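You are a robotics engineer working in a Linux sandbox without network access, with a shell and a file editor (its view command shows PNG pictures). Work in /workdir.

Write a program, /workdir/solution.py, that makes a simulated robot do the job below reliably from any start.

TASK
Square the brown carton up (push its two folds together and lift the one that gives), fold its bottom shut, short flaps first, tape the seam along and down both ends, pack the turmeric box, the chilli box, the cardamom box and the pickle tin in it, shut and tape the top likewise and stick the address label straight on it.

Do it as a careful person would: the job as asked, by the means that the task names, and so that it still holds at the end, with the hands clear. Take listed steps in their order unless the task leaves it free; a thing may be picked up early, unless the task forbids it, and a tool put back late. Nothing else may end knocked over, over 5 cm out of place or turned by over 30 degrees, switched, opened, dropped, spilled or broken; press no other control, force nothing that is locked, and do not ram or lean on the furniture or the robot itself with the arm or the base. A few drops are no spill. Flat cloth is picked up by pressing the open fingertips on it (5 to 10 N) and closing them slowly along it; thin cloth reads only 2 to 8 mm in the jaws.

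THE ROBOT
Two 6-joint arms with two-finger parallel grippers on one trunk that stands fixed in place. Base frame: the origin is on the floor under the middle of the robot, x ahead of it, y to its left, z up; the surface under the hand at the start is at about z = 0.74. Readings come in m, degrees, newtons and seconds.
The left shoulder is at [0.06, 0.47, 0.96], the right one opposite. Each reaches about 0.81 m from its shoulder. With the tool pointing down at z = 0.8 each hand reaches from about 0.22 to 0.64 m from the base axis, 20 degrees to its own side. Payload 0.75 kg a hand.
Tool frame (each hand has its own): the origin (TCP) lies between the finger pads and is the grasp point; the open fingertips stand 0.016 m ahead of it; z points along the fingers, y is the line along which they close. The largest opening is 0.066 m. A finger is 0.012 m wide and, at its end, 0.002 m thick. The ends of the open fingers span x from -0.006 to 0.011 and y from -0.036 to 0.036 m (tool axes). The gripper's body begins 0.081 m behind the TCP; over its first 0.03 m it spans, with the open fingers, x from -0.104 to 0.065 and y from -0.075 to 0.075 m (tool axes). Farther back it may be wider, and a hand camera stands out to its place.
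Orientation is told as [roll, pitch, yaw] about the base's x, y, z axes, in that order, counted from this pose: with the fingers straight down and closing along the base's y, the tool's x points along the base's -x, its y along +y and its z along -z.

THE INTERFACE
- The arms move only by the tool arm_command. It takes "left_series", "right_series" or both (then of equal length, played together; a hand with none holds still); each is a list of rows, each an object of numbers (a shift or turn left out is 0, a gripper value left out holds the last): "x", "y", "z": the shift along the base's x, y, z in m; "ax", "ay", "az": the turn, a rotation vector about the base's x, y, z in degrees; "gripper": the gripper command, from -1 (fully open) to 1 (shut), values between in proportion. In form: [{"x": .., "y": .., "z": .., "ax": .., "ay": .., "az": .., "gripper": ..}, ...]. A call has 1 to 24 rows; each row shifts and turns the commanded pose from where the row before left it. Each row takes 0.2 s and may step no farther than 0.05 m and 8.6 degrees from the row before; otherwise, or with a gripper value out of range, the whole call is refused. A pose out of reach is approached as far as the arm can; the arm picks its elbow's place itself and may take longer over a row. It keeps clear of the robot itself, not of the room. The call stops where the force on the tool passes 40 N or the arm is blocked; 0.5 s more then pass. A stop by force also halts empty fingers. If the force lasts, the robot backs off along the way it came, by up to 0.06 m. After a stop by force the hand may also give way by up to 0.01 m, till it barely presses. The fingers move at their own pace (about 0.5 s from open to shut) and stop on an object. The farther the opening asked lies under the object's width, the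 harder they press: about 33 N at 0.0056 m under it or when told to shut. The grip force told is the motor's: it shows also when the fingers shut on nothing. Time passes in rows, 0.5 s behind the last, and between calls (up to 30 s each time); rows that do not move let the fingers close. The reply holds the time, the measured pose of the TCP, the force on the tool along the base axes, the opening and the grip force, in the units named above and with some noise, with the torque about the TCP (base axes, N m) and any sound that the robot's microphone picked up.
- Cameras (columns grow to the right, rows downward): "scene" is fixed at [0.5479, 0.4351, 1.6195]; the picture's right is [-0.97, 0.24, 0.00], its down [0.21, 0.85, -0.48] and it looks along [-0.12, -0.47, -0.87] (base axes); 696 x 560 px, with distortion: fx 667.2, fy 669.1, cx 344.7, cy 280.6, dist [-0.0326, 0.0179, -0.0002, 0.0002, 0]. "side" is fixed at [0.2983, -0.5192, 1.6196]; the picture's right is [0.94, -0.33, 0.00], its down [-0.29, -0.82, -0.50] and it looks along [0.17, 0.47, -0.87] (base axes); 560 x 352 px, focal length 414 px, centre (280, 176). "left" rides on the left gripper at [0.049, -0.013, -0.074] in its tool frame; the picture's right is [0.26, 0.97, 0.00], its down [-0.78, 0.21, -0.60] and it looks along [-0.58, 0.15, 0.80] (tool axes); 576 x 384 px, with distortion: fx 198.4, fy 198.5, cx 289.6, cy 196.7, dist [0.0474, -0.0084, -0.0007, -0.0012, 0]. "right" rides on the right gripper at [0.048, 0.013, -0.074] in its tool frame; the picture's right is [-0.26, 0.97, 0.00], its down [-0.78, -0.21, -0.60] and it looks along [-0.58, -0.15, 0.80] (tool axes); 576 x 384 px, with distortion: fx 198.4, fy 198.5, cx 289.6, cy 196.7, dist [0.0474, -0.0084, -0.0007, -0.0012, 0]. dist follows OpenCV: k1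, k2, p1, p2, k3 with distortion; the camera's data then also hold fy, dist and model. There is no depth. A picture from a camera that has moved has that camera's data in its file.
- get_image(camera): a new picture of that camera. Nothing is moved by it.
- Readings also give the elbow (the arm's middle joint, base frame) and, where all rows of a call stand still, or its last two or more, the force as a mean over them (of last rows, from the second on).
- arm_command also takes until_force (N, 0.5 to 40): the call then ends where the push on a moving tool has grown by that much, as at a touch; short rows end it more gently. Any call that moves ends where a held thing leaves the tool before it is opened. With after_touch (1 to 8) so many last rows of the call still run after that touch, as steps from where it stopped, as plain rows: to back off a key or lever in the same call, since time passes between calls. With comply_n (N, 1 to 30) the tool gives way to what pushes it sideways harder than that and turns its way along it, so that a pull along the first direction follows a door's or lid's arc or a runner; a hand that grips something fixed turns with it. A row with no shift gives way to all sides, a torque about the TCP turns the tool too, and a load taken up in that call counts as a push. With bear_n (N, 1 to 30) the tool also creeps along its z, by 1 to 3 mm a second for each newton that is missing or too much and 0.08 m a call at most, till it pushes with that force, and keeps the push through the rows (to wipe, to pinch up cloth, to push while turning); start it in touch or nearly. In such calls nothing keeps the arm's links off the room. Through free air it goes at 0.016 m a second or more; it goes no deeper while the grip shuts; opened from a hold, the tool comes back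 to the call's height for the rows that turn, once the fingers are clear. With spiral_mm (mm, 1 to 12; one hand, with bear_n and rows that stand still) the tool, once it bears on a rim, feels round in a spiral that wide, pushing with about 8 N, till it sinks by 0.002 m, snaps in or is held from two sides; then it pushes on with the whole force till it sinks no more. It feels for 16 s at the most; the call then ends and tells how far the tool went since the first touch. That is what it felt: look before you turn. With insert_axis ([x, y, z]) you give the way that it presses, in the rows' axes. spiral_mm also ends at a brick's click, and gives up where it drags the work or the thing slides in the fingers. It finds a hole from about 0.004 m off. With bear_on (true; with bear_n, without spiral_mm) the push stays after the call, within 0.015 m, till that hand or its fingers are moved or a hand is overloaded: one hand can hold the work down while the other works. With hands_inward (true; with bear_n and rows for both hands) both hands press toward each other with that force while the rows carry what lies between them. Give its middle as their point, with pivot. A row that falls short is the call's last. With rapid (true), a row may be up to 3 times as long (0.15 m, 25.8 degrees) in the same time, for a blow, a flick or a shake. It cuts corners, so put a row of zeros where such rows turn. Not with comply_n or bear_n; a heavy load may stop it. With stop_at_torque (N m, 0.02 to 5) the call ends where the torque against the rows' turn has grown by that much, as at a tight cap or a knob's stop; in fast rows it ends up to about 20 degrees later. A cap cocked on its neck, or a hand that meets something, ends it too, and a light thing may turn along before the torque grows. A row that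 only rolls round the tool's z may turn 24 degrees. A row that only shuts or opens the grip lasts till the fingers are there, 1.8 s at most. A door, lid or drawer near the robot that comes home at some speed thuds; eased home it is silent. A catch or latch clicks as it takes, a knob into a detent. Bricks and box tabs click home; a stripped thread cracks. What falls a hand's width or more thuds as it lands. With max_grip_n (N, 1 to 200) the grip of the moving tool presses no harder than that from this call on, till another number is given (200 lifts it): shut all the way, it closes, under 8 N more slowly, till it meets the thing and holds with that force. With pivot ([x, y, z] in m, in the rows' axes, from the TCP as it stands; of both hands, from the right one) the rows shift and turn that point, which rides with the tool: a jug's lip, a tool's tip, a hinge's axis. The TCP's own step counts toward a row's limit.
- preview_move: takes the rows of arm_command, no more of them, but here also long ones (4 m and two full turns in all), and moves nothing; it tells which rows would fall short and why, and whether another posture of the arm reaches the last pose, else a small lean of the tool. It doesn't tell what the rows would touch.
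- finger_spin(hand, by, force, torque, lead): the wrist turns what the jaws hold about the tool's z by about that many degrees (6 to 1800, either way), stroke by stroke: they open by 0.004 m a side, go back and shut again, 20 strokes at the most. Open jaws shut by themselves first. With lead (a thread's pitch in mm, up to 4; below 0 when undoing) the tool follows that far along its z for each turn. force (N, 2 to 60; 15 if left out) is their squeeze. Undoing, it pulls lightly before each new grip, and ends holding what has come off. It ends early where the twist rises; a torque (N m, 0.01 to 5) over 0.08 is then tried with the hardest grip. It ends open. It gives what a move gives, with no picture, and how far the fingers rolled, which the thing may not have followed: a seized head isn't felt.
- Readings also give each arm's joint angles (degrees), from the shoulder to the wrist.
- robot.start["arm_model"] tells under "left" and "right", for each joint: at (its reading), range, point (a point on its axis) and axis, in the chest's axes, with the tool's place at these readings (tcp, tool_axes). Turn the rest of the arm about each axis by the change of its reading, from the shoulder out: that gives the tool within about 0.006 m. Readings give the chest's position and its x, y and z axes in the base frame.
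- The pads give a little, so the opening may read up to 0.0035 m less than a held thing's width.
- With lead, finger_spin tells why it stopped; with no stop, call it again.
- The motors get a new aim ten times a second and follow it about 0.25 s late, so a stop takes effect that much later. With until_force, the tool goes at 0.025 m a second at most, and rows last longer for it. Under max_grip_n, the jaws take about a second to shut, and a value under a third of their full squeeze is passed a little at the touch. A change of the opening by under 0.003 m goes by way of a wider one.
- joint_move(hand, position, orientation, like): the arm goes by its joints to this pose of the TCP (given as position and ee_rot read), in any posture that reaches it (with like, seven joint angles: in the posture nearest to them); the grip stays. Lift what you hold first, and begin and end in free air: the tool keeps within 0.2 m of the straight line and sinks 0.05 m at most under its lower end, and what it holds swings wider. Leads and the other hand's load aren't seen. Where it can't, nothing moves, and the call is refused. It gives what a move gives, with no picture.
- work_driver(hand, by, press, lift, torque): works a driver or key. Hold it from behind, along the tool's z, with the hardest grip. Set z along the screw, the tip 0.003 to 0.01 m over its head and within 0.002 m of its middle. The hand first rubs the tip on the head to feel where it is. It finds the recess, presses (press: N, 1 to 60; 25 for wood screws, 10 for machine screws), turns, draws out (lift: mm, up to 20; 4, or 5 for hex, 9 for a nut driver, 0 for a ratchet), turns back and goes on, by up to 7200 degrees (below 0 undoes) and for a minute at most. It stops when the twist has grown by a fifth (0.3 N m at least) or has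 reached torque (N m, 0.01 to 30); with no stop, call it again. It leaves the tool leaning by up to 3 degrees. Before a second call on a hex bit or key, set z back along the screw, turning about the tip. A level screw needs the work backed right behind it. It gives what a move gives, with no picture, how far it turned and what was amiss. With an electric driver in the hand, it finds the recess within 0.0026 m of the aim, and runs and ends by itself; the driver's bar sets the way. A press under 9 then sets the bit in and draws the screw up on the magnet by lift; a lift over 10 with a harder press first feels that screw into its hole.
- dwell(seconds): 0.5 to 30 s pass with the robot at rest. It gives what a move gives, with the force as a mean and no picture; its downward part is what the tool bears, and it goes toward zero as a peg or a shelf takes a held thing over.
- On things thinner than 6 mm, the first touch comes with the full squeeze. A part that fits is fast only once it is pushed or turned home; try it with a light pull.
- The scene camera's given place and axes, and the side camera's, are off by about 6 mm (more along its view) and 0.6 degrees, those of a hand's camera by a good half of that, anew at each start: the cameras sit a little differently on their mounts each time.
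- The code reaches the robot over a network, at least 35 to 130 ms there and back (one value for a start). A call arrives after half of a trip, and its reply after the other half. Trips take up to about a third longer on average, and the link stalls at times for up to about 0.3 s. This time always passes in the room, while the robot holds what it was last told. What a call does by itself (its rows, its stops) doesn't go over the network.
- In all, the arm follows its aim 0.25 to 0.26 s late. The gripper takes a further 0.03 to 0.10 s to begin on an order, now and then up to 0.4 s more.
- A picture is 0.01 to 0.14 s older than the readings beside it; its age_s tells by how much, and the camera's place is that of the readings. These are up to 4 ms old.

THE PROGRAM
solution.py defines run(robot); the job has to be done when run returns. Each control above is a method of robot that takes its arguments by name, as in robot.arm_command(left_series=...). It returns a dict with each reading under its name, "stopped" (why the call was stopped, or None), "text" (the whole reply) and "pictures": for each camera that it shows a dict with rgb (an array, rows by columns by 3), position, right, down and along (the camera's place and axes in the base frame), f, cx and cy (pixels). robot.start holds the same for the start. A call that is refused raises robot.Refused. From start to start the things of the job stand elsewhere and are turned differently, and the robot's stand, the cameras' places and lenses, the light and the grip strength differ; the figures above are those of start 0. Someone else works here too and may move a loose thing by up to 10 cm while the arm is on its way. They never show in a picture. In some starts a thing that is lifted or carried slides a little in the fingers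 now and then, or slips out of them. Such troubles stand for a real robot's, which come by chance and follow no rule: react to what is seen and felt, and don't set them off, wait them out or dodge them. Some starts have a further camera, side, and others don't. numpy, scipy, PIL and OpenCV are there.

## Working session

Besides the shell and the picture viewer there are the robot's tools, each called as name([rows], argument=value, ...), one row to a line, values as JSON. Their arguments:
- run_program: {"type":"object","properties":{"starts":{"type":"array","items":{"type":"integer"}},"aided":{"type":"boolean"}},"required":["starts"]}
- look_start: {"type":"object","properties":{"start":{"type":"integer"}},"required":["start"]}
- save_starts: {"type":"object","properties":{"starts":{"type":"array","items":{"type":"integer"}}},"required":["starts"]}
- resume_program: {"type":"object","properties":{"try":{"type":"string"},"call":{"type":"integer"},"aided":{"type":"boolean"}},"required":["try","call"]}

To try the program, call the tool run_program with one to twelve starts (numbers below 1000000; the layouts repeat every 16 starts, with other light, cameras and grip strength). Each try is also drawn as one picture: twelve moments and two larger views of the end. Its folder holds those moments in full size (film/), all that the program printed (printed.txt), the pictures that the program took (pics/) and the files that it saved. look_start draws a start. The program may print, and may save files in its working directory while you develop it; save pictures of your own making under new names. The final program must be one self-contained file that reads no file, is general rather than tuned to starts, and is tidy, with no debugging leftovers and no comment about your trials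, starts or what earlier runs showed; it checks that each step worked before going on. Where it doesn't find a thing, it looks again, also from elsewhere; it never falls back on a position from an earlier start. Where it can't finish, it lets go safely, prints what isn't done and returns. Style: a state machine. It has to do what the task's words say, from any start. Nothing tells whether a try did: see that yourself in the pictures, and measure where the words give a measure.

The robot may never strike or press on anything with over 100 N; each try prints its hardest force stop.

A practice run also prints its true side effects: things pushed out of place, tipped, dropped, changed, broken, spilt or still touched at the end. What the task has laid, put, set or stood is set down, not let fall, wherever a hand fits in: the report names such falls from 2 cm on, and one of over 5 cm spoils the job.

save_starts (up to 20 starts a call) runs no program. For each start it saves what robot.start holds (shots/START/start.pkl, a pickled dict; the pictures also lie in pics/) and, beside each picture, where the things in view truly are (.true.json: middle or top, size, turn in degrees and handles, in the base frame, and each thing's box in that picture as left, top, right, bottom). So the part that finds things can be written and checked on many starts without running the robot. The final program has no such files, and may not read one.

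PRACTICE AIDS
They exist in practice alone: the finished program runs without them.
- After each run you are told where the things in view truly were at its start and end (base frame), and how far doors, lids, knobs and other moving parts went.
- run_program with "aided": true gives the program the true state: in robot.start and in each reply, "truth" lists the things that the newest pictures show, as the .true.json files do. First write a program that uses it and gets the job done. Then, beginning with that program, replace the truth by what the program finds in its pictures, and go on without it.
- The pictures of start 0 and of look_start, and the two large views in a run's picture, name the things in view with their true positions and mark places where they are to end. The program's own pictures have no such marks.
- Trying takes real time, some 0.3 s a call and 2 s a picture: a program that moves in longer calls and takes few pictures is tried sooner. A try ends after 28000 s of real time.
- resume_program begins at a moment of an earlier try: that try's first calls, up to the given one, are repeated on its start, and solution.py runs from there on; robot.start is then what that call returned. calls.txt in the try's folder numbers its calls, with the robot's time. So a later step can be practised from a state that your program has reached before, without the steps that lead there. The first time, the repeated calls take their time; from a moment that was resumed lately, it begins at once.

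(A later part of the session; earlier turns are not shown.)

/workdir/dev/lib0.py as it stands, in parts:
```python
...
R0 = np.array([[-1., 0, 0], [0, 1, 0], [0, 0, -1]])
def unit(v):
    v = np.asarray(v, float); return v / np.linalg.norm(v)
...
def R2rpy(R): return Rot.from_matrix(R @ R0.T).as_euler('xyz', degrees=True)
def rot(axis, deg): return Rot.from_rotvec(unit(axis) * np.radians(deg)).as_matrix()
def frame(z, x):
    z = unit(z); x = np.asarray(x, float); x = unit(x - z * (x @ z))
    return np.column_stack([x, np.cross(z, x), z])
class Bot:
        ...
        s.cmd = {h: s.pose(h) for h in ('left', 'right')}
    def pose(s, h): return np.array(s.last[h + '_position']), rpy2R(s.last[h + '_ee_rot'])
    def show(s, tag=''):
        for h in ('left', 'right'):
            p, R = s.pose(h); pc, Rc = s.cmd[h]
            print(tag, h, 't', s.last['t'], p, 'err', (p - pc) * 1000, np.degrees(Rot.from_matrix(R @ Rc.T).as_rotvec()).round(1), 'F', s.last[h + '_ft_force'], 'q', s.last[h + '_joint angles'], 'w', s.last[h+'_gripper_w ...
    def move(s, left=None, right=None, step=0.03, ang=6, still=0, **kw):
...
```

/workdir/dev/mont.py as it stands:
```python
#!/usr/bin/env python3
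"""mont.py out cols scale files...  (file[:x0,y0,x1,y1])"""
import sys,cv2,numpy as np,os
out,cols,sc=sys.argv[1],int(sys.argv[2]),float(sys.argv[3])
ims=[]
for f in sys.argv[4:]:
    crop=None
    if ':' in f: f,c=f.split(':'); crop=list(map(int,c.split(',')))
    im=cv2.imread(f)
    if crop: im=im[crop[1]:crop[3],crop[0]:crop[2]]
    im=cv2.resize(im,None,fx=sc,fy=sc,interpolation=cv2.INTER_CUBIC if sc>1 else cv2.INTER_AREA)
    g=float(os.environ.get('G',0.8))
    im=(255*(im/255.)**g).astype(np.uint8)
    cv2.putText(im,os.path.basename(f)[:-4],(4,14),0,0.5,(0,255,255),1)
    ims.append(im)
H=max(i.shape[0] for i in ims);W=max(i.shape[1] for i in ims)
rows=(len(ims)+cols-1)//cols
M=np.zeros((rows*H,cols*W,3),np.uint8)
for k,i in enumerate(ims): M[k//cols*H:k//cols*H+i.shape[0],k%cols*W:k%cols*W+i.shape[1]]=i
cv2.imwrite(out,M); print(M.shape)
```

View /workdir/v/a.png

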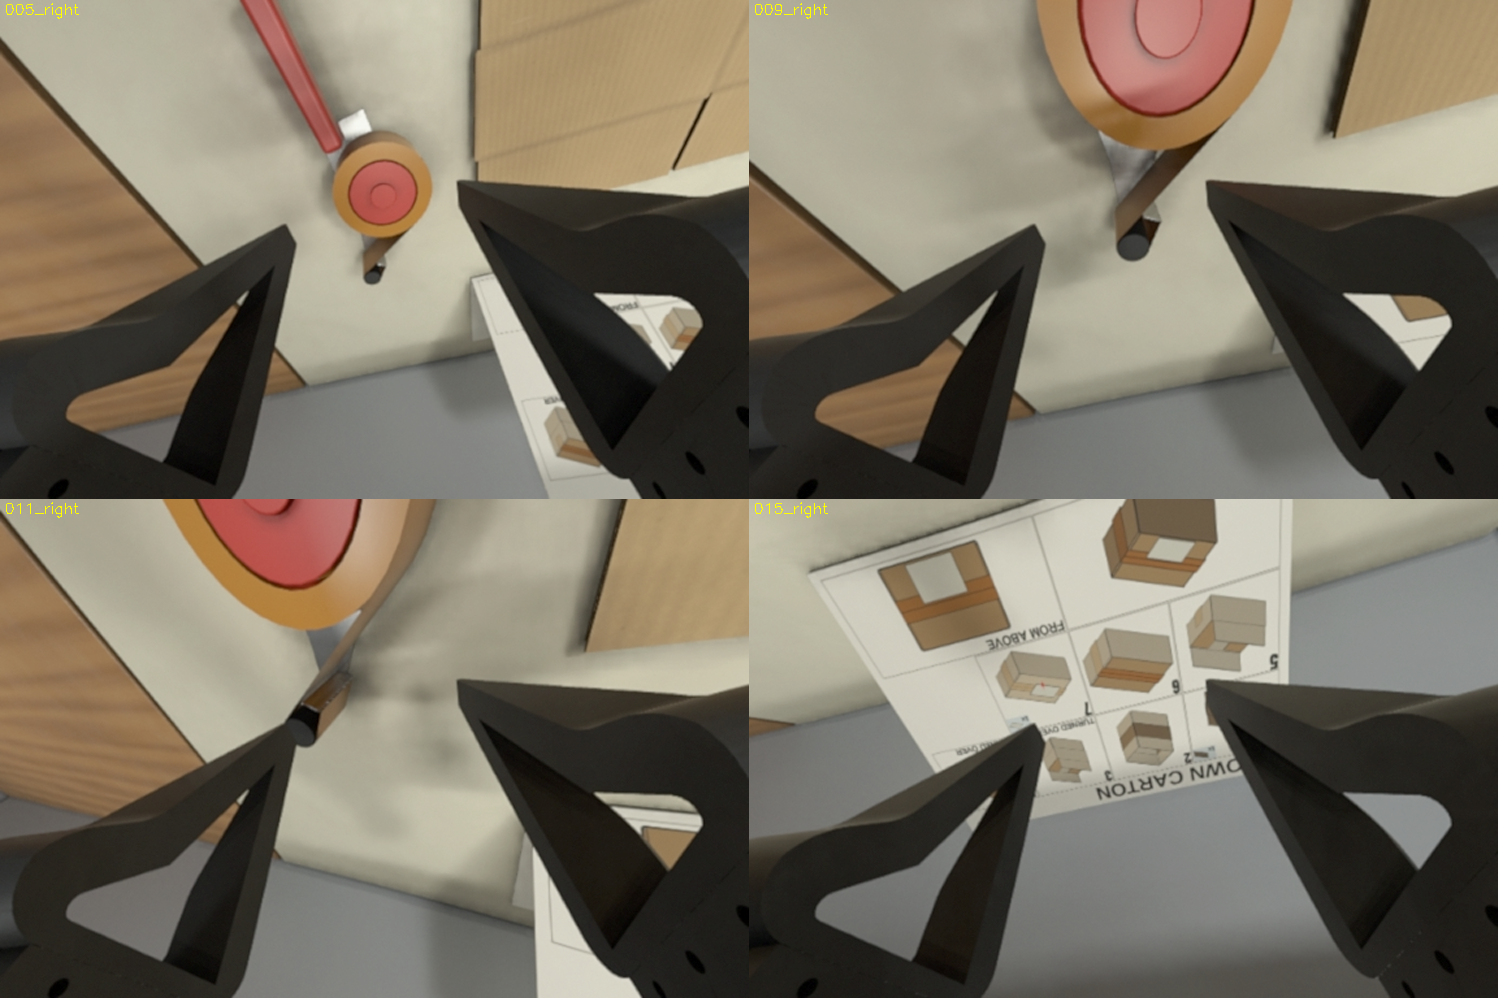

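View /workdir/v/b.png

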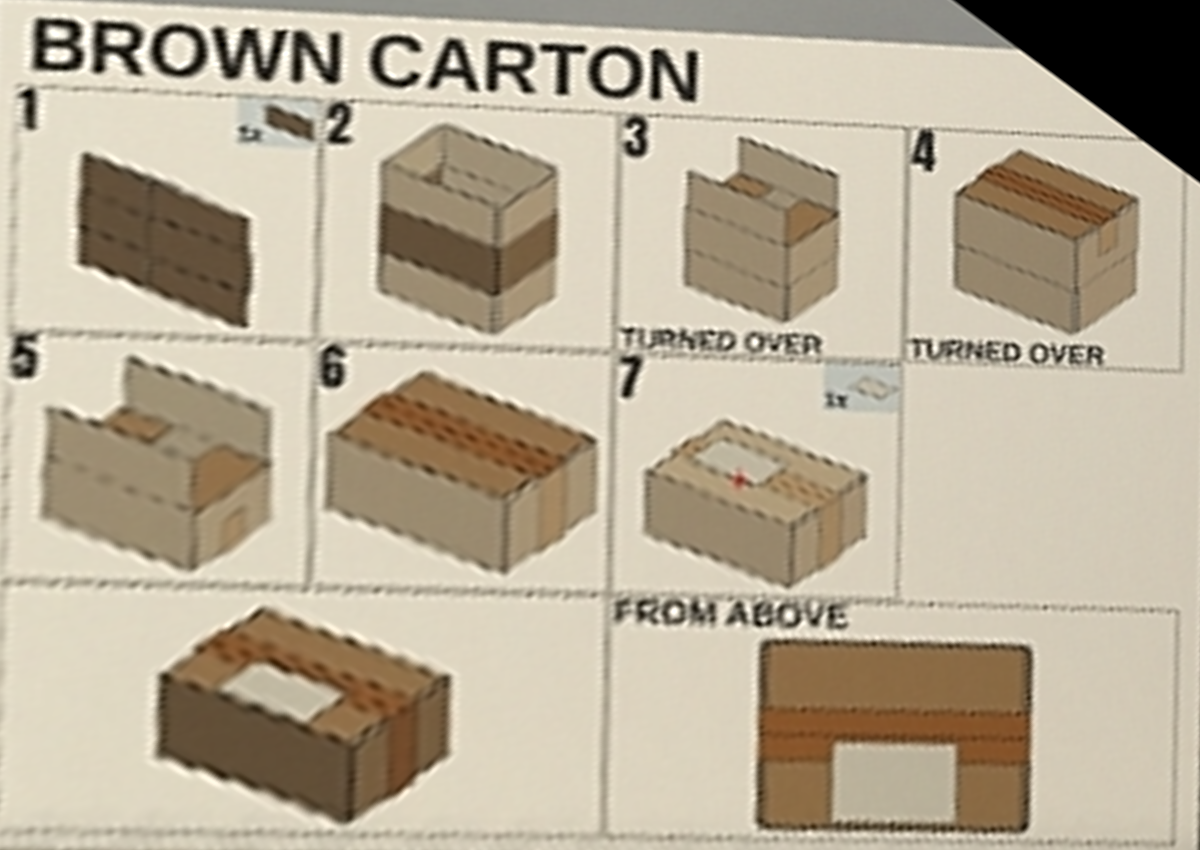

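```bash
cd /workdir && python3 - <<'E'
import json
for l in open('runs/002_start0/printed.txt'):
    if l.startswith('[{'):
        T=json.loads(l); print(len(T),[t['name'].replace('brown carton','bc') for t in T])
        for t in T:
            if 'tape' in t['name'] or 'gun' in t['name']: print(t)
import glob
for f in sorted(glob.glob('shots/[0-3]/pics/*.true.json')):
    for t in json.load(open(f))['things']:
        if 'right' in t['name']: print(f,t)
E
cat > dev/cam.py <<'E'
import numpy as np, cv2, json, pickle
class Cam:
    def __init__(s, d):
        s.p=np.array(d['position'],float); s.R=np.array([d['right'],d['down'],d['along']],float)
        s.K=np.array([[d['f'],0,d['cx']],[0,d.get('fy',d['f']),d['cy']],[0,0,1]]); s.d=np.array(d.get('dist',[0]*5),float); s.rgb=d.get('rgb')
    def proj(s,P):
        P=np.asarray(P,float); Q=(P.reshape(-1,3)-s.p)@s.R.T
        x,y=Q[:,0]/Q[:,2],Q[:,1]/Q[:,2]; r2=x*x+y*y; k1,k2,p1,p2,k3=s.d
        f=1+k1*r2+k2*r2**2+k3*r2**3
        u=np.c_[(x*f+2*p1*x*y+p2*(r2+2*x*x))*s.K[0,0]+s.K[0,2],(y*f+p1*(r2+2*y*y)+2*p2*x*y)*s.K[1,1]+s.K[1,2]]
        u[(Q[:,2]<=0)|(r2>4.5)]=-1000
        return u.reshape(P.shape[:-1]+(2,))
    def ray(s,uv):
        n=cv2.undistortPoints(np.array(uv,float).reshape(-1,1,2),s.K,s.d).reshape(-1,2)
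        return np.c_[n,np.ones(len(n))]@s.R
    def onz(s,uv,z):
        r=s.ray(uv); return s.p+r*((z-s.p[2])/r[:,2])[:,None]
    def top(s,z,x0=0.1,x1=0.9,y0=-0.8,y1=0.5,res=0.001):
        X,Y=np.meshgrid(np.arange(x1,x0,-res),np.arange(y1,y0,-res),indexing='ij')
        u=s.proj(np.dstack([X,Y,X*0+z])).astype(np.float32)
        return cv2.remap(s.rgb,u[...,0],u[...,1],cv2.INTER_CUBIC)
def load(f):
    f=f.replace('.png','').replace('.json','')
    d=json.load(open(f+'.json')); d['rgb']=cv2.imread(f+'.png')[:,:,::-1].copy(); return Cam(d)
E
python3 - <<'E'
import sys; sys.path.insert(0,'/workdir/dev')
from cam import *
ims=[]
for i in range(16):
    best=None
    a=load(f'/workdir/shots/{i}/pics/000_scene').top(0.74,0.1,1.0,-0.9,0.55,0.0036)
    b=load(f'/workdir/shots/{i}/pics/000_side').top(0.74,0.1,1.0,-0.9,0.55,0.0036)
    im=np.where((a.sum(2)>200)[...,None],a,np.maximum(a,b))[:,:,::-1].copy()
    for x in np.arange(0.2,1,0.1): cv2.line(im,(0,int((1-x)/.0036)),(8,int((1-x)/.0036)),(0,255,255),1)
    for y in np.arange(-0.8,0.55,0.1): cv2.line(im,(int((.55-y)/.0036),0),(int((.55-y)/.0036),16 if abs(y)<.01 else 8),(0,255,255),1)
    cv2.putText(im,str(i),(12,30),0,.6,(0,255,255),1)
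    ims.append(im)
cv2.imwrite('/workdir/v/a.png',np.vstack([np.hstack(ims[4*k:4*k+4]) for k in range(4)]))
for i in range(16):
    c=load(f'/workdir/shots/{i}/pics/000_side'); print(i,c.p,c.R[2],c.K[0,0],c.rgb.shape)
E
```

```text
16 ['bc', 'turmeric box', 'bc inside', 'chilli box', 'cardamom box', 'pickle tin', 'address label', 'bc left bottom flap', 'bc front bottom flap', 'bc left wall', 'bc back bottom flap', 'bc back wall', 'bc left top flap', 'bc front top flap', 'bc back top flap', 'label feeder']
14 ['bc', 'turmeric box', 'bc inside', 'chilli box', 'cardamom box', 'pickle tin', 'address label', 'red tape gun', 'bc right wall', 'bc right bottom flap', 'bc back wall', 'bc back bottom flap', 'bc back top flap', 'label feeder']
{'name': 'red tape gun', 'centre': [0.455, -0.506, 0.769], 'size': [0.307, 0.125, 0.058], 'yaw': 10.0, 'tilt': 0, 'foot_top_z': [0.74, 0.798], 'handles': [[0.366, -0.539, 0.769]]}
14 ['bc', 'turmeric box', 'bc inside', 'chilli box', 'cardamom box', 'pickle tin', 'address label', 'red tape gun', 'bc right wall', 'bc right bottom flap', 'bc back wall', 'bc back bottom flap', 'bc back top flap', 'label feeder']
{'name': 'red tape gun', 'centre': [0.455, -0.506, 0.769], 'size': [0.307, 0.125, 0.058], 'yaw': 10.0, 'tilt': 0, 'foot_top_z': [0.74, 0.798], 'handles': [[0.366, -0.539, 0.769]]}
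16 ['bc', 'turmeric box', 'bc inside', 'chilli box', 'cardamom box', 'pickle tin', 'address label', 'bc front top flap', 'bc left top flap', 'carton leaflet', 'bc back top flap', 'bc left wall', 'bc back wall', 'bc left bottom flap', 'bc front bottom flap', 'label feeder']
shots/1/pics/000_left.true.json {'name': 'brown carton right bottom flap', 'centre': [0.362, -0.432, 0.745], 'handles': [[0.328, -0.403, 0.744]], 'moves': 'turns', 'axis': [0.04, 1.0, -0.03], 'pivot': [0.405, -0.434, 0.745], 'now': -0.0, 'shut_open': [90.0, 0.0]}
shots/1/pics/000_left.true.json {'name': 'brown carton right wall', 'centre': [0.452, -0.436, 0.745], 'moves': 'turns', 'axis': [-1.0, 0.04, 0.0], 'pivot': [0.455, -0.351, 0.743], 'now': 2.0, 'shut_open': [90.0, 0.0]}
shots/1/pics/000_right.true.json {'name': 'brown carton right bottom flap', 'centre': [0.362, -0.432, 0.745], 'handles': [[0.328, -0.403, 0.744]], 'moves': 'turns', 'axis': [0.04, 1.0, -0.03], 'pivot': [0.405, -0.434, 0.745], 'now': -0.0, 'shut_open': [90.0, 0.0]}
shots/1/pics/000_right.true.json {'name': 'brown carton right wall', 'centre': [0.452, -0.436, 0.745], 'moves': 'turns', 'axis': [-1.0, 0.04, 0.0], 'pivot': [0.455, -0.351, 0.743], 'now': 2.0, 'shut_open': [90.0, 0.0]}
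shots/1/pics/000_scene.true.json {'name': 'brown carton right bottom flap', 'centre': [0.362, -0.432, 0.745], 'handles': [[0.328, -0.403, 0.744]], 'moves': 'turns', 'axis': [0.04, 1.0, -0.03], 'pivot': [0.405, -0.434, 0.745], 'now': -0.0, 'shut_open': [90.0, 0.0], 'box': [321, 495, 375, 516]}
shots/1/pics/000_scene.true.json {'name': 'brown carton right wall', 'centre': [0.452, -0.436, 0.745], 'moves': 'turns', 'axis': [-1.0, 0.04, 0.0], 'pivot': [0.455, -0.351, 0.743], 'now': 2.0, 'shut_open': [90.0, 0.0], 'box': [378, 475, 438, 497]}
shots/1/pics/000_side.true.json {'name': 'brown carton right bottom flap', 'centre': [0.362, -0.432, 0.745], 'handles': [[0.328, -0.403, 0.744]], 'moves': 'turns', 'axis': [0.04, 1.0, -0.03], 'pivot': [0.405, -0.434, 0.745], 'now': -0.0, 'shut_open': [90.0, 0.0]}
shots/1/pics/000_side.true.json {'name': 'brown carton right wall', 'centre': [0.452, -0.436, 0.745], 'moves': 'turns', 'axis': [-1.0, 0.04, 0.0], 'pivot': [0.455, -0.351, 0.743], 'now': 2.0, 'shut_open': [90.0, 0.0]}
shots/2/pics/000_left.true.json {'name': 'brown carton right bottom flap', 'centre': [0.406, -0.39, 0.745], 'handles': [[0.371, -0.363, 0.744]], 'moves': 'turns', 'axis': [0.0, 1.0, -0.03], 'pivot': [0.449, -0.39, 0.745], 'now': -0.0, 'shut_open': [90.0, 0.0]}
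shots/2/pics/000_right.true.json {'name': 'brown carton right bottom flap', 'centre': [0.406, -0.39, 0.745], 'handles': [[0.371, -0.363, 0.744]], 'moves': 'turns', 'axis': [0.0, 1.0, -0.03], 'pivot': [0.449, -0.39, 0.745], 'now': -0.0, 'shut_open': [90.0, 0.0]}
shots/2/pics/000_scene.true.json {'name': 'brown carton right bottom flap', 'centre': [0.406, -0.39, 0.745], 'handles': [[0.371, -0.363, 0.744]], 'moves': 'turns', 'axis': [0.0, 1.0, -0.03], 'pivot': [0.449, -0.39, 0.745], 'now': -0.0, 'shut_open': [90.0, 0.0], 'box': [373, 496, 428, 534]}
shots/2/pics/000_side.true.json {'name': 'brown carton right bottom flap', 'centre': [0.406, -0.39, 0.745], 'handles': [[0.371, -0.363, 0.744]], 'moves': 'turns', 'axis': [0.0, 1.0, -0.03], 'pivot': [0.449, -0.39, 0.745], 'now': -0.0, 'shut_open': [90.0, 0.0]}
shots/3/pics/000_left.true.json {'name': 'brown carton right bottom flap', 'centre': [0.421, -0.212, 0.745], 'handles': [[0.386, -0.185, 0.744]], 'moves': 'turns', 'axis': [-0.01, 1.0, -0.03], 'pivot': [0.464, -0.212, 0.745], 'now': -0.0, 'shut_open': [90.0, 0.0]}
shots/3/pics/000_left.true.json {'name': 'brown carton right wall', 'centre': [0.511, -0.212, 0.745], 'moves': 'turns', 'axis': [-1.0, -0.01, 0.0], 'pivot': [0.51, -0.127, 0.743], 'now': 2.0, 'shut_open': [90.0, 0.0]}
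shots/3/pics/000_right.true.json {'name': 'brown carton right bottom flap', 'centre': [0.421, -0.212, 0.745], 'handles': [[0.386, -0.185, 0.744]], 'moves': 'turns', 'axis': [-0.01, 1.0, -0.03], 'pivot': [0.464, -0.212, 0.745], 'now': -0.0, 'shut_open': [90.0, 0.0]}
shots/3/pics/000_right.true.json {'name': 'brown carton right wall', 'centre': [0.511, -0.212, 0.745], 'moves': 'turns', 'axis': [-1.0, -0.01, 0.0], 'pivot': [0.51, -0.127, 0.743], 'now': 2.0, 'shut_open': [90.0, 0.0]}
shots/3/pics/000_scene.true.json {'name': 'brown carton right bottom flap', 'centre': [0.421, -0.212, 0.745], 'handles': [[0.386, -0.185, 0.744]], 'moves': 'turns', 'axis': [-0.01, 1.0, -0.03], 'pivot': [0.464, -0.212, 0.745], 'now': -0.0, 'shut_open': [90.0, 0.0], 'box': [313, 504, 377, 523]}
shots/3/pics/000_scene.true.json {'name': 'brown carton right wall', 'centre': [0.511, -0.212, 0.745], 'moves': 'turns', 'axis': [-1.0, -0.01, 0.0], 'pivot': [0.51, -0.127, 0.743], 'now': 2.0, 'shut_open': [90.0, 0.0], 'box': [381, 485, 452, 506]}
shots/3/pics/000_side.true.json {'name': 'brown carton right bottom flap', 'centre': [0.421, -0.212, 0.745], 'handles': [[0.386, -0.185, 0.744]], 'moves': 'turns', 'axis': [-0.01, 1.0, -0.03], 'pivot': [0.464, -0.212, 0.745], 'now': -0.0, 'shut_open': [90.0, 0.0]}
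shots/3/pics/000_side.true.json {'name': 'brown carton right wall', 'centre': [0.511, -0.212, 0.745], 'moves': 'turns', 'axis': [-1.0, -0.01, 0.0], 'pivot': [0.51, -0.127, 0.743], 'now': 2.0, 'shut_open': [90.0, 0.0]}
0 [ 0.2983 -0.5192  1.6196] [ 0.1676  0.4723 -0.8654] 414.2 (352, 560, 3)
1 [ 0.1322 -1.1263  2.1806] [ 0.2448  0.5694 -0.7848] 483.6 (352, 560, 3)
2 [-0.0442 -1.1612  2.0501] [ 0.3369  0.5911 -0.7329] 483.6 (352, 560, 3)
3 [0.5388 0.662  1.5328] [-0.1264 -0.6064 -0.7851] 412.3 (352, 560, 3)
4 [-0.1131 -1.1047  2.0807] [ 0.3765  0.5589 -0.7388] 483.6 (352, 560, 3)
5 [ 0.2387 -0.7642  1.5619] [ 0.308   0.5956 -0.7419] 415.9 (352, 560, 3)
6 [0.8729 0.8403 1.6706] [-0.2938 -0.6821 -0.6696] 483.6 (352, 560, 3)
7 [0.5032 0.6817 1.3709] [-0.0815 -0.7984 -0.5965] 400.7 (352, 560, 3)
8 [0.3569 0.4374 1.5779] [ 0.0704 -0.5645 -0.8224] 376.6 (352, 560, 3)
9 [0.6923 0.4098 1.5867] [-0.2463 -0.5609 -0.7904] 443.6 (352, 560, 3)
10 [0.6964 0.4312 1.5891] [-0.2968 -0.5299 -0.7944] 398.5 (352, 560, 3)
11 [ 0.1639 -0.734   1.3436] [ 0.3673  0.711  -0.5996] 457.7 (352, 560, 3)
12 [0.5748 0.4895 1.4898] [-0.1381 -0.6741 -0.7256] 413.5 (352, 560, 3)
13 [0.5875 0.5203 1.5838] [-0.1035 -0.5482 -0.8299] 383.1 (352, 560, 3)
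14 [-0.0102 -2.0174  1.9598] [ 0.2242  0.8371 -0.4991] 483.6 (352, 560, 3)
15 [0.0363 1.246  2.3056] [ 0.1982 -0.6348 -0.7468] 483.6 (352, 560, 3)
```

View /workdir/v/a.png

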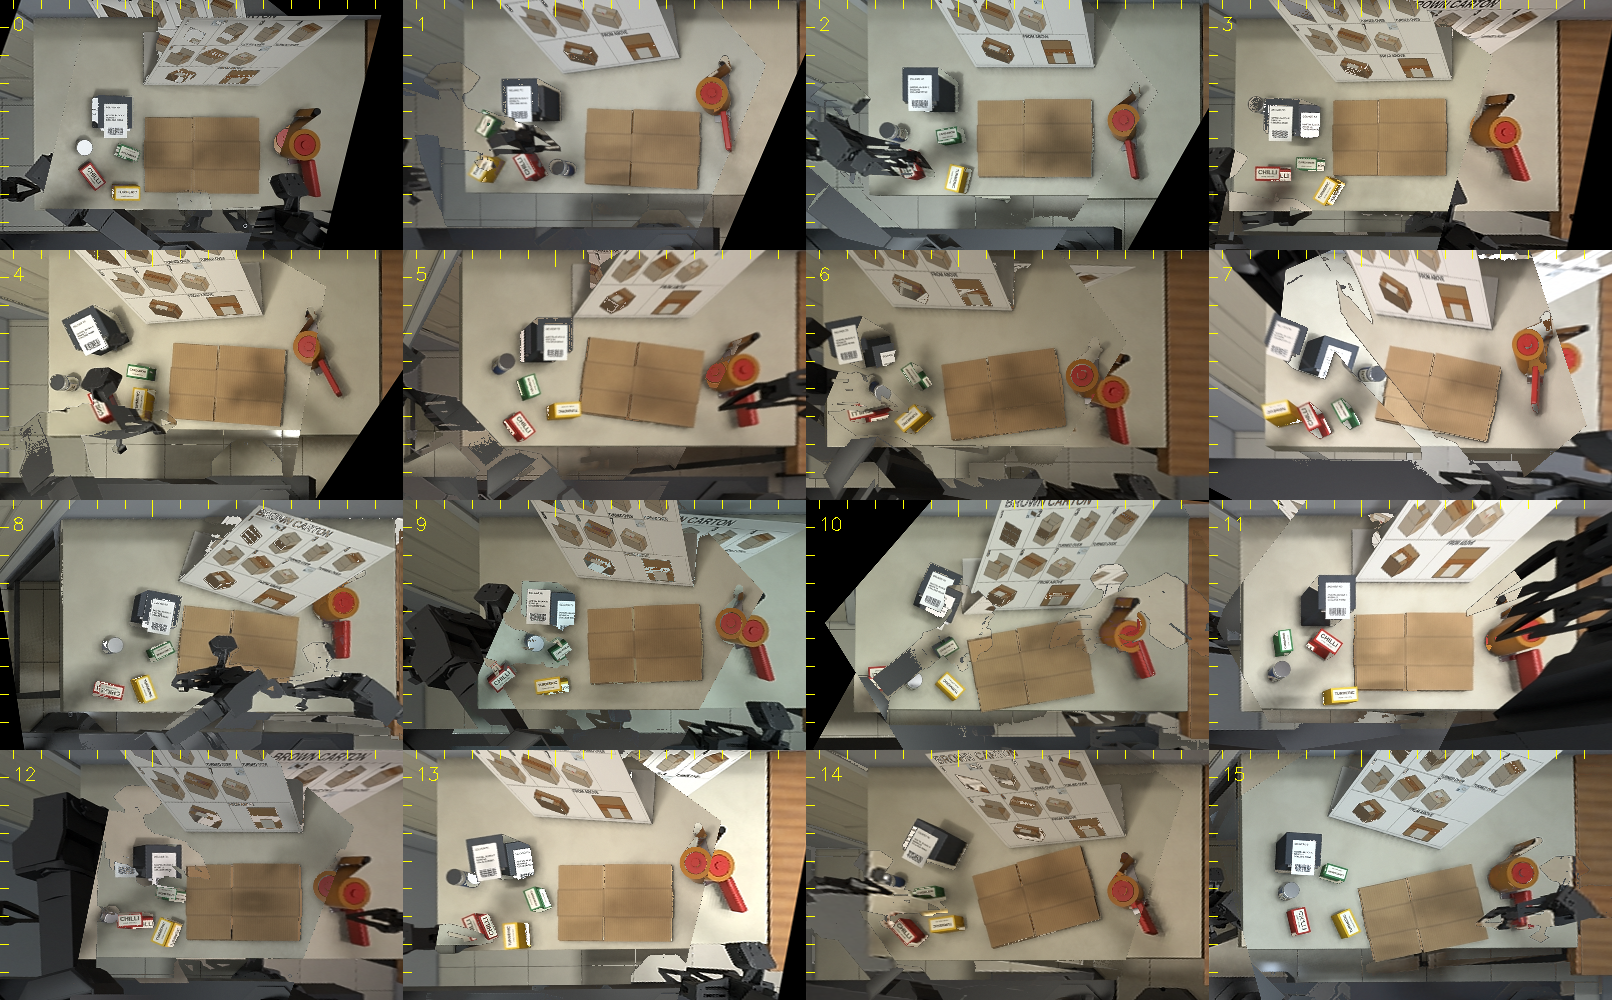

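```bash
cd /workdir
cat >> dev/lib0.py <<'E'
LOG = open('log.txt', 'w')
def log(*a):
    print(*a, file=LOG); LOG.flush()
def _show(s, tag='', hands=('left','right')):
    for h in hands:
        p, R = s.pose(h); pc, Rc = s.cmd[h]
        log(tag, h[0], 't', s.last['t'], p, 'err', ((p - pc) * 1000).round(0), np.degrees(Rot.from_matrix(R @ Rc.T).as_rotvec()).round(1), 'F', s.last[h + '_ft_force'], 'q', np.round(s.last[h + '_joint angles']).astype(int), 'w', s.last[h+'_gripper_width'], s.last['stopped'] or '', [ (k,v) for k,v in s.last.items() if 'sound' in k or 'hear' in k] or '')
Bot.show = _show
def look(b, tag, *cams):
    th = {}
    for c in cams or ('scene',):
        r = b.r.get_image(camera=c)
        for t in r.get('truth') or []: th[t['name']] = t
    s = ''
    for n in sorted(th):
        t = th[n]
        if 'now' in t: s += ' %s=%d' % (''.join(w[0] for w in n.split()[2:]), t['now'])
    for n in ('brown carton', 'red tape gun'):
        if n in th: s += ' | %s %s yaw %s tilt %s' % (n, th[n]['centre'], th[n]['yaw'], th[n]['tilt'])
    log('LOOK', tag, s, [n for n in th if 'tape' in n and 'gun' not in n] or '')
    return th
def tip(p, R, g=None):
    return (np.array(p) - 0.016 * R[:, 2], R, g)
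E
cat > dev/e2.py <<'E'
def run(robot):
    b = Bot(robot)
    X=0.446; yA=0.035; yB=-0.205; yC=-0.375; Z=0.74
    s=lambda a: np.sin(np.radians(a)); c=lambda a: np.cos(np.radians(a))
    RL=frame([0,-s(40),-c(40)],[0,-1,0])
    RR=lambda a: frame([0,s(a),-c(a)],[0,-1,-1])
    b.move(left=tip([X,yA+0.02,0.9],R0,-0.6), right=tip([X,yC-0.02,0.9],RR(0),-0.6)); b.show()
    RL=frame([0,-s(55),-c(55)],[0,1,-1])
    b.move(left=tip([X,yA+0.02,0.9],frame([0,0,-1],[0,1,0])), right=tip([X,yC-0.02,0.9],RR(35))); b.show()
    RL=frame([0,-s(25),-c(25)],[0,1,-1])
    b.move(left=tip([X,yA+0.017,0.76],RL), right=tip([X,yC-0.02,0.76],RR(35))); b.show()
    look(b,'above','scene','left','right')
    b.move(left=tip([X,yA+0.017,0.742],RL), right=tip([X,yC-0.02,0.743],RR(35)),step=.01); b.show()
    look(b,'down','scene','left','right')
    b.move(left=tip([X,yA+0.003,0.742],RL), right=tip([X,yC+0.006,0.743],RR(35)),step=.005); b.show()
    look(b,'push','scene','left','right')
    for a in (10,20,30,45):
        r=0.162
        b.move(right=tip([X,yB-r*c(a),Z+r*s(a)],RR(35)),step=.01); b.show(a)
        look(b,a,'scene')
    look(b,a,'side','left','right')
E
cat dev/lib0.py dev/e2.py > solution.py
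```

```text
(no output)
```

run_program(starts=[0], aided=true)

```text
start 0: the program ran to its end; ended at 18 s after 25 calls; force stops 0; side effects: none; picture: runs/003_start0/film.png
truly, at the start (base frame, m): brown carton middle [0.446, -0.085, 0.742], turned -90.0 degrees; turmeric box middle [0.313, 0.108, 0.757], turned -90.0 degrees; brown carton inside top [0.401, -0.085, 0.828], turned -90.0 degrees; chilli box middle [0.371, 0.229, 0.757], turned -142.0 degrees; cardamom box middle [0.453, 0.101, 0.755], turned 70.0 degrees; pickle tin middle [0.473, 0.26, 0.761], turned 174.0 degrees; address label middle [0.566, 0.165, 0.815], turned -90.0 degrees; brown carton left bottom flap middle [0.356, -0.05, 0.749], turned to 0.0 degrees (shut 90.0, open 0.0); brown carton front bottom flap middle [0.352, -0.085, 0.742], turned to 0.0 degrees (shut 90.0, open 0.0); brown carton left wall middle [0.446, -0.05, 0.749], turned to 2.0 degrees (shut 90.0, open 0.0); brown carton back bottom flap middle [0.352, -0.255, 0.752], turned to 0.0 degrees (shut 90.0, open 0.0); brown carton back wall middle [0.446, -0.255, 0.752], turned to 178.0 degrees (shut 90.0, open 0.0); brown carton left top flap middle [0.536, -0.05, 0.749], turned to 0.0 degrees (shut 90.0, open 0.0); brown carton front top flap middle [0.54, -0.085, 0.742], turned to 0.0 degrees (shut 90.0, open 0.0); brown carton back top flap middle [0.54, -0.255, 0.752], turned to 0.0 degrees (shut 90.0, open 0.0); label feeder middle [0.592, 0.165, 0.777], turned -90.0 degrees
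truly, at the end (base frame, m): brown carton middle [0.446, -0.085, 0.742], turned -90.0 degrees; turmeric box middle [0.313, 0.108, 0.757], turned -90.0 degrees; brown carton inside top [0.401, -0.085, 0.828], turned -90.0 degrees; chilli box middle [0.371, 0.229, 0.757], turned -142.0 degrees; cardamom box middle [0.453, 0.101, 0.755], turned 70.0 degrees; pickle tin middle [0.473, 0.26, 0.761], turned 174.0 degrees; address label middle [0.566, 0.165, 0.815], turned -90.0 degrees; brown carton left wall middle [0.446, -0.05, 0.749], turned to 2.0 degrees (shut 90.0, open 0.0); brown carton left bottom flap middle [0.356, -0.05, 0.749], turned to 0.0 degrees (shut 90.0, open 0.0); brown carton left top flap middle [0.536, -0.05, 0.749], turned to 0.0 degrees (shut 90.0, open 0.0); brown carton back wall middle [0.446, -0.255, 0.752], turned to 178.0 degrees (shut 90.0, open 0.0); brown carton right top flap middle [0.536, -0.29, 0.745], turned to -0.0 degrees (shut 90.0, open 0.0); brown carton front bottom flap middle [0.352, -0.085, 0.742], turned to 0.0 degrees (shut 90.0, open 0.0); brown carton front top flap middle [0.54, -0.085, 0.742], turned to 0.0 degrees (shut 90.0, open 0.0); brown carton back bottom flap middle [0.352, -0.255, 0.752], turned to 0.0 degrees (shut 90.0, open 0.0); brown carton back top flap middle [0.54, -0.255, 0.752], turned to 0.0 degrees (shut 90.0, open 0.0)
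truly, parts that move: brown carton left bottom flap turns from 90 (shut) to 0 (open) degrees: 0 at the start, 0 to 0 on the way, 0 at the end; brown carton front bottom flap turns from 90 (shut) to 0 (open) degrees: 0 at the start, 0 to 0 on the way, 0 at the end; brown carton left wall turns from 90 (shut) to 0 (open) degrees: 2 at the start, 2 to 2 on the way, 2 at the end; brown carton back bottom flap turns from 90 (shut) to 0 (open) degrees: 0 at the start, 0 to 0 on the way, 0 at the end; brown carton back wall turns from 90 (shut) to 0 (open) degrees: 178 at the start, 178 to 178 on the way, 178 at the end; brown carton left top flap turns from 90 (shut) to 0 (open) degrees: 0 at the start, 0 to 0 on the way, 0 at the end; brown carton front top flap turns from 90 (shut) to 0 (open) degrees: 0 at the start, 0 to 0 on the way, 0 at the end; brown carton back top flap turns from 90 (shut) to 0 (open) degrees: 0 at the start, 0 to 0 on the way, 0 at the end
```

```bash
cd /workdir; cat > dev/last.sh <<'E'
#!/bin/bash
ls -d /workdir/runs/* | tail -${1:-1} | head -1
E
chmod +x dev/last.sh; R=$(dev/last.sh); ls $R $R/pics | tr '\n' ' '; cat $R/log.txt $R/*/log.txt
```

```text
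/workdir/runs/003_start0: calls.txt film film.png log.txt pics printed.txt solution.py  /workdir/runs/003_start0/pics: 000_left.json 000_left.png 000_right.json 000_right.png 000_scene.json 000_scene.png 000_side.json 000_side.png 005_scene.json 005_scene.png 006_left.json 006_left.png 007_right.json 007_right.png 009_scene.json 009_scene.png 010_left.json 010_left.png 011_right.json 011_right.png 013_scene.json 013_scene.png 014_left.json 014_left.png 015_right.json 015_right.png 017_scene.json 017_scene.png 019_scene.json 019_scene.png 021_scene.json 021_scene.png 023_scene.json 023_scene.png 024_side.json 024_side.png 025_left.json 025_left.png 026_right.json 026_right.png  l t 3.6 [0.443  0.0547 0.9125] err [-3. -0. -4.] [ 0.1  0.3 -0. ] F [-10.2, 12.3, -2.2] q [47 49  0 41  0 90 47] w 0.0529  
 r t 3.6 [ 0.4445 -0.3923  0.9251] err [-2.  3.  9.] [ 0.8  1.8 -0.3] F [-0.4, 0.0, 3.5] q [ 11  12   0 101   1  69 -79] w 0.053  
 l t 7.2 [0.4427 0.055  0.9131] err [-3. -0. -3.] [0.3 2.  0.3] F [-6.1, 5.6, -0.5] q [ 47  51   0  37   1  93 -43] w 0.0529  
 r t 7.2 [ 0.4459 -0.4025  0.921 ] err [-0.  2.  8.] [0.1 1.1 0.7] F [1.5, 1.2, 2.4] q [  -7   15    0  105   37   71 -113] w 0.053  
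 l t 8.7 [0.4423 0.0594 0.7764] err [-4.  1.  2.] [ 0.2  1.5 -0.7] F [0.4, -1.5, 2.6] q [ 40  46   0  78  29  45 -69] w 0.0529  
 r t 8.7 [ 0.4443 -0.4015  0.7831] err [-2.  3. 10.] [0.6 1.4 1.2] F [-0.6, 0.5, 5.4] q [  -7   32    0  110   45   54 -130] w 0.0529  
LOOK above  bbf=0 btf=0 bw=178 fbf=0 ftf=0 lbf=0 ltf=0 lw=2 rbf=0 rw=2 | brown carton [0.446, -0.085, 0.742] yaw -90.0 tilt 0 | red tape gun [0.455, -0.506, 0.769] yaw 10.0 tilt 0 
 l t 10.0 [0.4424 0.0599 0.7606] err [-4.  1.  4.] [-0.   1.5 -0.3] F [-4.2, 4.2, 8.8] q [ 40  48   0  78  30  43 -70] w 0.0535  
 r t 10.0 [ 0.4454 -0.3966  0.7719] err [-1.  8. 16.] [1.2 0.6 1.7] F [-6.3, 3.1, 16.0] q [  -6   34    0  110   47   53 -133] w 0.0525  
LOOK down  bw=178 fbf=0 ftf=0 lbf=0 ltf=0 lw=2 rbf=0 rw=2 | brown carton [0.446, -0.085, 0.742] yaw -90.0 tilt 0 | red tape gun [0.454, -0.508, 0.772] yaw 9.0 tilt 9 
 l t 11.9 [0.4464 0.0569 0.7604] err [ 0. 12.  4.] [ 0.3  1.9 -0.5] F [-12.6, 18.8, 15.9] q [ 40  49   0  75  29  44 -69] w 0.0537  
 r t 11.9 [ 0.4519 -0.3889  0.7683] err [  6. -11.  12.] [ 0.3  0.2 -0.3] F [3.3, -6.9, 10.7] q [  -5   34    0  110   48   51 -131] w 0.053  
LOOK push  btf=0 bw=178 fbf=0 ftf=0 lbf=0 ltf=0 lw=2 rbf=0 rw=2 | brown carton [0.446, -0.085, 0.742] yaw -90.0 tilt 0 | red tape gun [0.455, -0.503, 0.772] yaw 7.0 tilt 9 
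10 l t 13.3 [0.4465 0.0567 0.7604] err [ 1. 12.  4.] [ 0.3  1.9 -0.4] F [-12.9, 16.3, 14.6] q [ 40  49   0  75  29  44 -69] w 0.054  
10 r t 13.3 [ 0.4427 -0.3743  0.7804] err [-3. -1. -1.] [0.5 2.1 0.7] F [6.2, 0.3, -5.6] q [  -3   32    0  111   47   52 -128] w 0.053  
LOOK 10  bbf=0 btf=0 bw=178 fbf=0 lbf=0 ltf=0 lw=2 rbf=0 rw=2 | red tape gun [0.453, -0.502, 0.769] yaw 3.0 tilt 0 
20 l t 14.6 [0.4466 0.0566 0.7604] err [ 1. 12.  4.] [ 0.3  1.9 -0.5] F [-12.3, 16.7, 14.7] q [ 40  49   0  75  29  44 -69] w 0.054  
20 r t 14.6 [ 0.4425 -0.3677  0.8075] err [-4. -1. -1.] [0.5 2.2 0.8] F [6.4, -0.7, -5.2] q [  -2   28    0  111   45   55 -123] w 0.053  
LOOK 20  bbf=0 btf=0 bw=178 fbf=0 lbf=0 ltf=0 lw=2 rbf=0 rw=2 | red tape gun [0.453, -0.502, 0.769] yaw 3.0 tilt 0 
30 l t 15.8 [0.4466 0.0565 0.7604] err [ 1. 12.  4.] [ 0.3  1.9 -0.5] F [-11.6, 14.6, 14.2] q [ 40  49   0  75  29  44 -69] w 0.0542  
30 r t 15.8 [ 0.4404 -0.3563  0.8316] err [-6. -2. -3.] [0.5 2.6 0.6] F [2.9, -0.5, -5.2] q [   0   25    0  111   44   57 -119] w 0.053  
LOOK 30  bbf=0 btf=0 bw=178 fbf=0 lbf=0 ltf=0 lw=2 rbf=0 rw=2 | red tape gun [0.453, -0.502, 0.769] yaw 3.0 tilt 0 
45 l t 17.5 [0.4466 0.0562 0.7606] err [ 1. 11.  4.] [ 0.3  1.9 -0.5] F [-10.4, 14.7, 13.2] q [ 40  49   0  75  29  44 -69] w 0.0542  
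45 r t 17.5 [ 0.4384 -0.33    0.8639] err [-8. -1. -4.] [0.3 3.1 0.8] F [-1.1, -0.8, -4.5] q [   4   20    0  110   43   59 -112] w 0.053  
LOOK 45  bbf=0 btf=0 bw=178 fbf=0 ftf=0 lbf=0 ltf=0 lw=2 rbf=0 rw=2 
LOOK 45  bbf=0 btf=0 bw=178 fbf=0 ftf=0 lbf=0 ltf=0 lw=2 rbf=0 rtf=0 rw=2 | brown carton [0.446, -0.085, 0.742] yaw -90.0 tilt 0 cat: '/workdir/runs/003_start0/*/log.txt': No such file or directory
```

```bash
cd /workdir && P=runs/003_start0/pics; dev/mont.py v/a.png 3 0.85 $P/009_scene.png $P/010_left.png $P/011_right.png $P/013_scene.png $P/014_left.png $P/015_right.png
```

```text
(952, 1776, 3)
```

View /workdir/v/a.png

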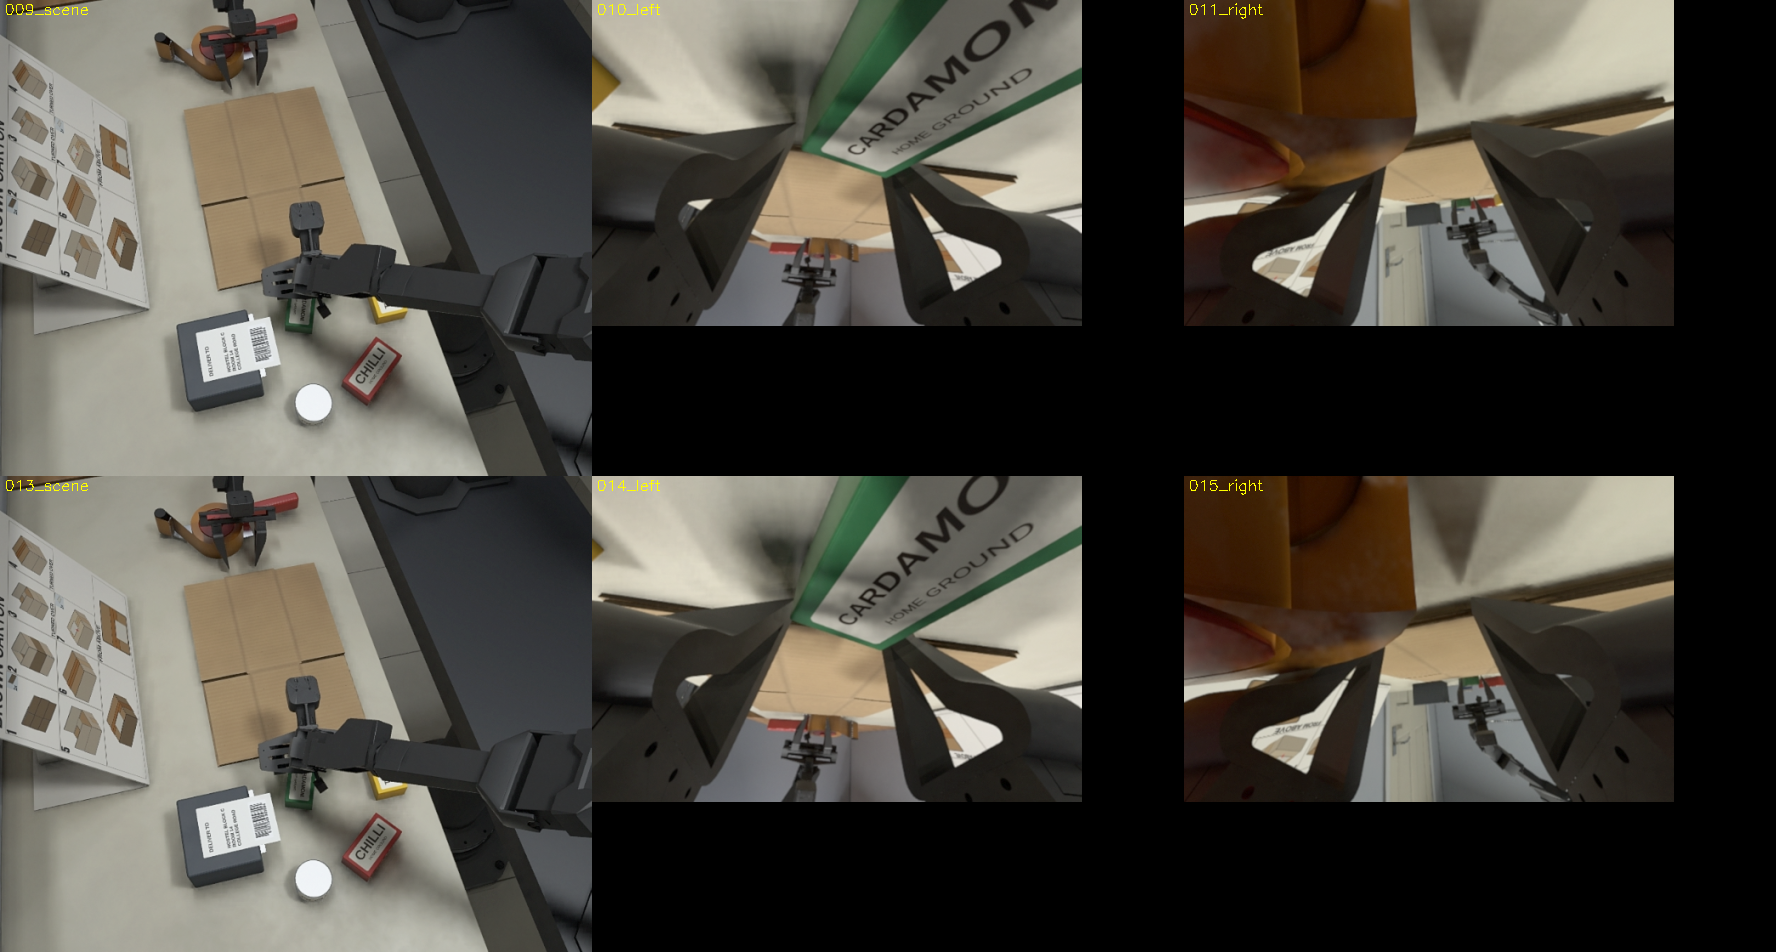

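```bash
cd /workdir && cat >> dev/lib0.py <<'E'
SH = {'left': np.array([0.06, 0.47, 0.96]), 'right': np.array([0.06, -0.47, 0.96])}
SG = {'left': -1., 'right': 1.}
QLO = np.array([-175, -104, 2, -175, -105, -175.]); QHI = np.array([175, 70, 178, 175, 126, 175.])
def Rx(a): c, s = np.cos(a), np.sin(a); return np.array([[1, 0, 0], [0, c, -s], [0, s, c]])
def Ry(a): c, s = np.cos(a), np.sin(a); return np.array([[c, 0, s], [0, 1, 0], [-s, 0, c]])
def Rz(a): c, s = np.cos(a), np.sin(a); return np.array([[c, -s, 0], [s, c, 0], [0, 0, 1]])
def fk(h, q, full=False):
    q = np.radians(q); g = SG[h]
    R1 = Rz(g * q[0]); R2 = R1 @ Ry(q[1]); e = SH[h] + R2 @ [0.05955, 0, 0.3]
    R3 = R2 @ Ry(q[2]); w = e + R3[:, 2] * 0.3
    R4 = R3 @ Rz(g * q[3]); R5 = R4 @ Ry(q[4]); R6 = R5 @ Rz(g * q[5])
    p = w + R6[:, 2] * 0.1997
    if full: return p, R6, np.array([SH[h], SH[h], e, w, w, w]), np.array([g * R1[:, 2], R2[:, 1], R3[:, 1], g * R4[:, 2], R5[:, 1], g * R6[:, 2]])
    return p, R6
def ik(h, p, R, flip=False):
    g = SG[h]; w = p - R[:, 2] * 0.1997 - SH[h]
    yaw = np.arctan2(w[1], w[0]); r = np.hypot(w[0], w[1]); d = np.linalg.norm(w)
    a = np.hypot(0.3, 0.05955); off = np.arctan2(0.05955, 0.3)
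    c = (d * d - a * a - 0.09) / (0.6 * a)
    if abs(c) > 1: return None
    el = np.arccos(c); sh = np.arctan2(r, w[2]) - np.arctan2(0.3 * np.sin(el), a + 0.3 * c)
    M = (Rz(yaw) @ Ry(sh + el)).T @ R
    s = -1 if flip else 1
    q4 = np.arctan2(s * M[1, 2], s * M[0, 2]); q5 = s * np.arccos(np.clip(M[2, 2], -1, 1)); q6 = np.arctan2(s * M[2, 1], -s * M[2, 0])
    return np.degrees([g * yaw, sh - off, el + off, g * q4, q5, g * q6])
def inlim(q, m=3): return q is not None and bool(np.all(q > QLO + m) and np.all(q < QHI - m))
E
cat > dev/e3.py <<'E'
def run(robot):
    b = Bot(robot)
    th={t['name']:t for t in robot.start['truth']}
    c=np.array(th['brown carton']['centre']); a=np.radians(th['brown carton']['yaw']); c=c+0.085*np.array([np.cos(a),np.sin(a),0])
    rng=np.random.default_rng(1); rec=[]
    park={'left':([0.3,0.5,1.1],R0),'right':([0.3,-0.65,1.1],R0)}
    b.move(**park,step=.05,ang=8); 
    rec.append(('scene',robot.get_image(camera='scene'),b.last))
    for h in ('right','left'):
        n=0
        while n<16:
            p=c+[rng.uniform(-.15,.05),rng.uniform(-.22,.22),rng.uniform(.14,.3)]
            R=rot([rng.normal(),rng.normal(),0],rng.uniform(0,65))@rot([0,0,1],rng.uniform(-110,110))@R0
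            al=R@np.array([-.58,.15*-SG[h],.8]); cp=p+R@[.049,0,-.074]
            aim=R@unit([-.3,0,1])
            q=ik(h,p,R)
            if not inlim(q,10) or q[4]<25 or abs(q[3])>80 or q[2]<35 or unit(c-cp)@aim<np.cos(np.radians(18)): continue
            p0,Rr=b.cmd[h]; rv=Rot.from_matrix(R@Rr.T).as_rotvec()
            qs=[ik(h,p0+(p-p0)*s,Rot.from_rotvec(rv*s).as_matrix()@Rr) for s in np.linspace(0,1,15)]
            if not all(inlim(q_) and q_[4]>15 for q_ in qs) or np.abs(np.diff(qs,axis=0)).max()>30 or np.linalg.norm(rv)>1.6: continue
            b.move(**{h:(p,R)},step=.05,ang=8.5,still=2); b.show(n,[h]); log('   ik',q.round(1))
            rec.append((h,robot.get_image(camera=h),b.last,b.cmd[h])); n+=1
        b.move(**{h:park[h]},step=.05,ang=8)
    pickle.dump((robot.start,rec),open('rec.pkl','wb'))
E
cat dev/lib0.py dev/e3.py > solution.py; python3 - <<'E'
import os; os.chdir('/tmp')
exec(open('/workdir/dev/lib0.py').read())
s=pickle.load(open('/workdir/shots/5/start.pkl','rb'))
for h in SH:
    m=s['arm_model'][h]; q=np.delete(m['at'],2); p,R=fk(h,q); print(p-np.array(m['tcp'])-s['chest position'], np.abs(R.T-np.array(m['tool_axes'])).max(), np.abs(R-np.array(m['tool_axes'])).max(), ik(h,p,R)-q, p-s[h+'_position'], R2rpy(R)-s[h+'_ee_rot'])
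E
```

```text
[-0.      0.0001  0.0001] 0.0007838441707008876 0.045556037311428946 [ 0. -0.  0. -0.  0.  0.] [-0.     -0.0001  0.0003] [ 0.0155  0.0231 -0.0845]
[-0.0001  0.0002 -0.    ] 0.0008360068276422796 0.024936006827642278 [0. 0. 0. 0. 0. 0.] [-0.0001  0.0001  0.0001] [-0.0286  0.0403  0.0288]
```

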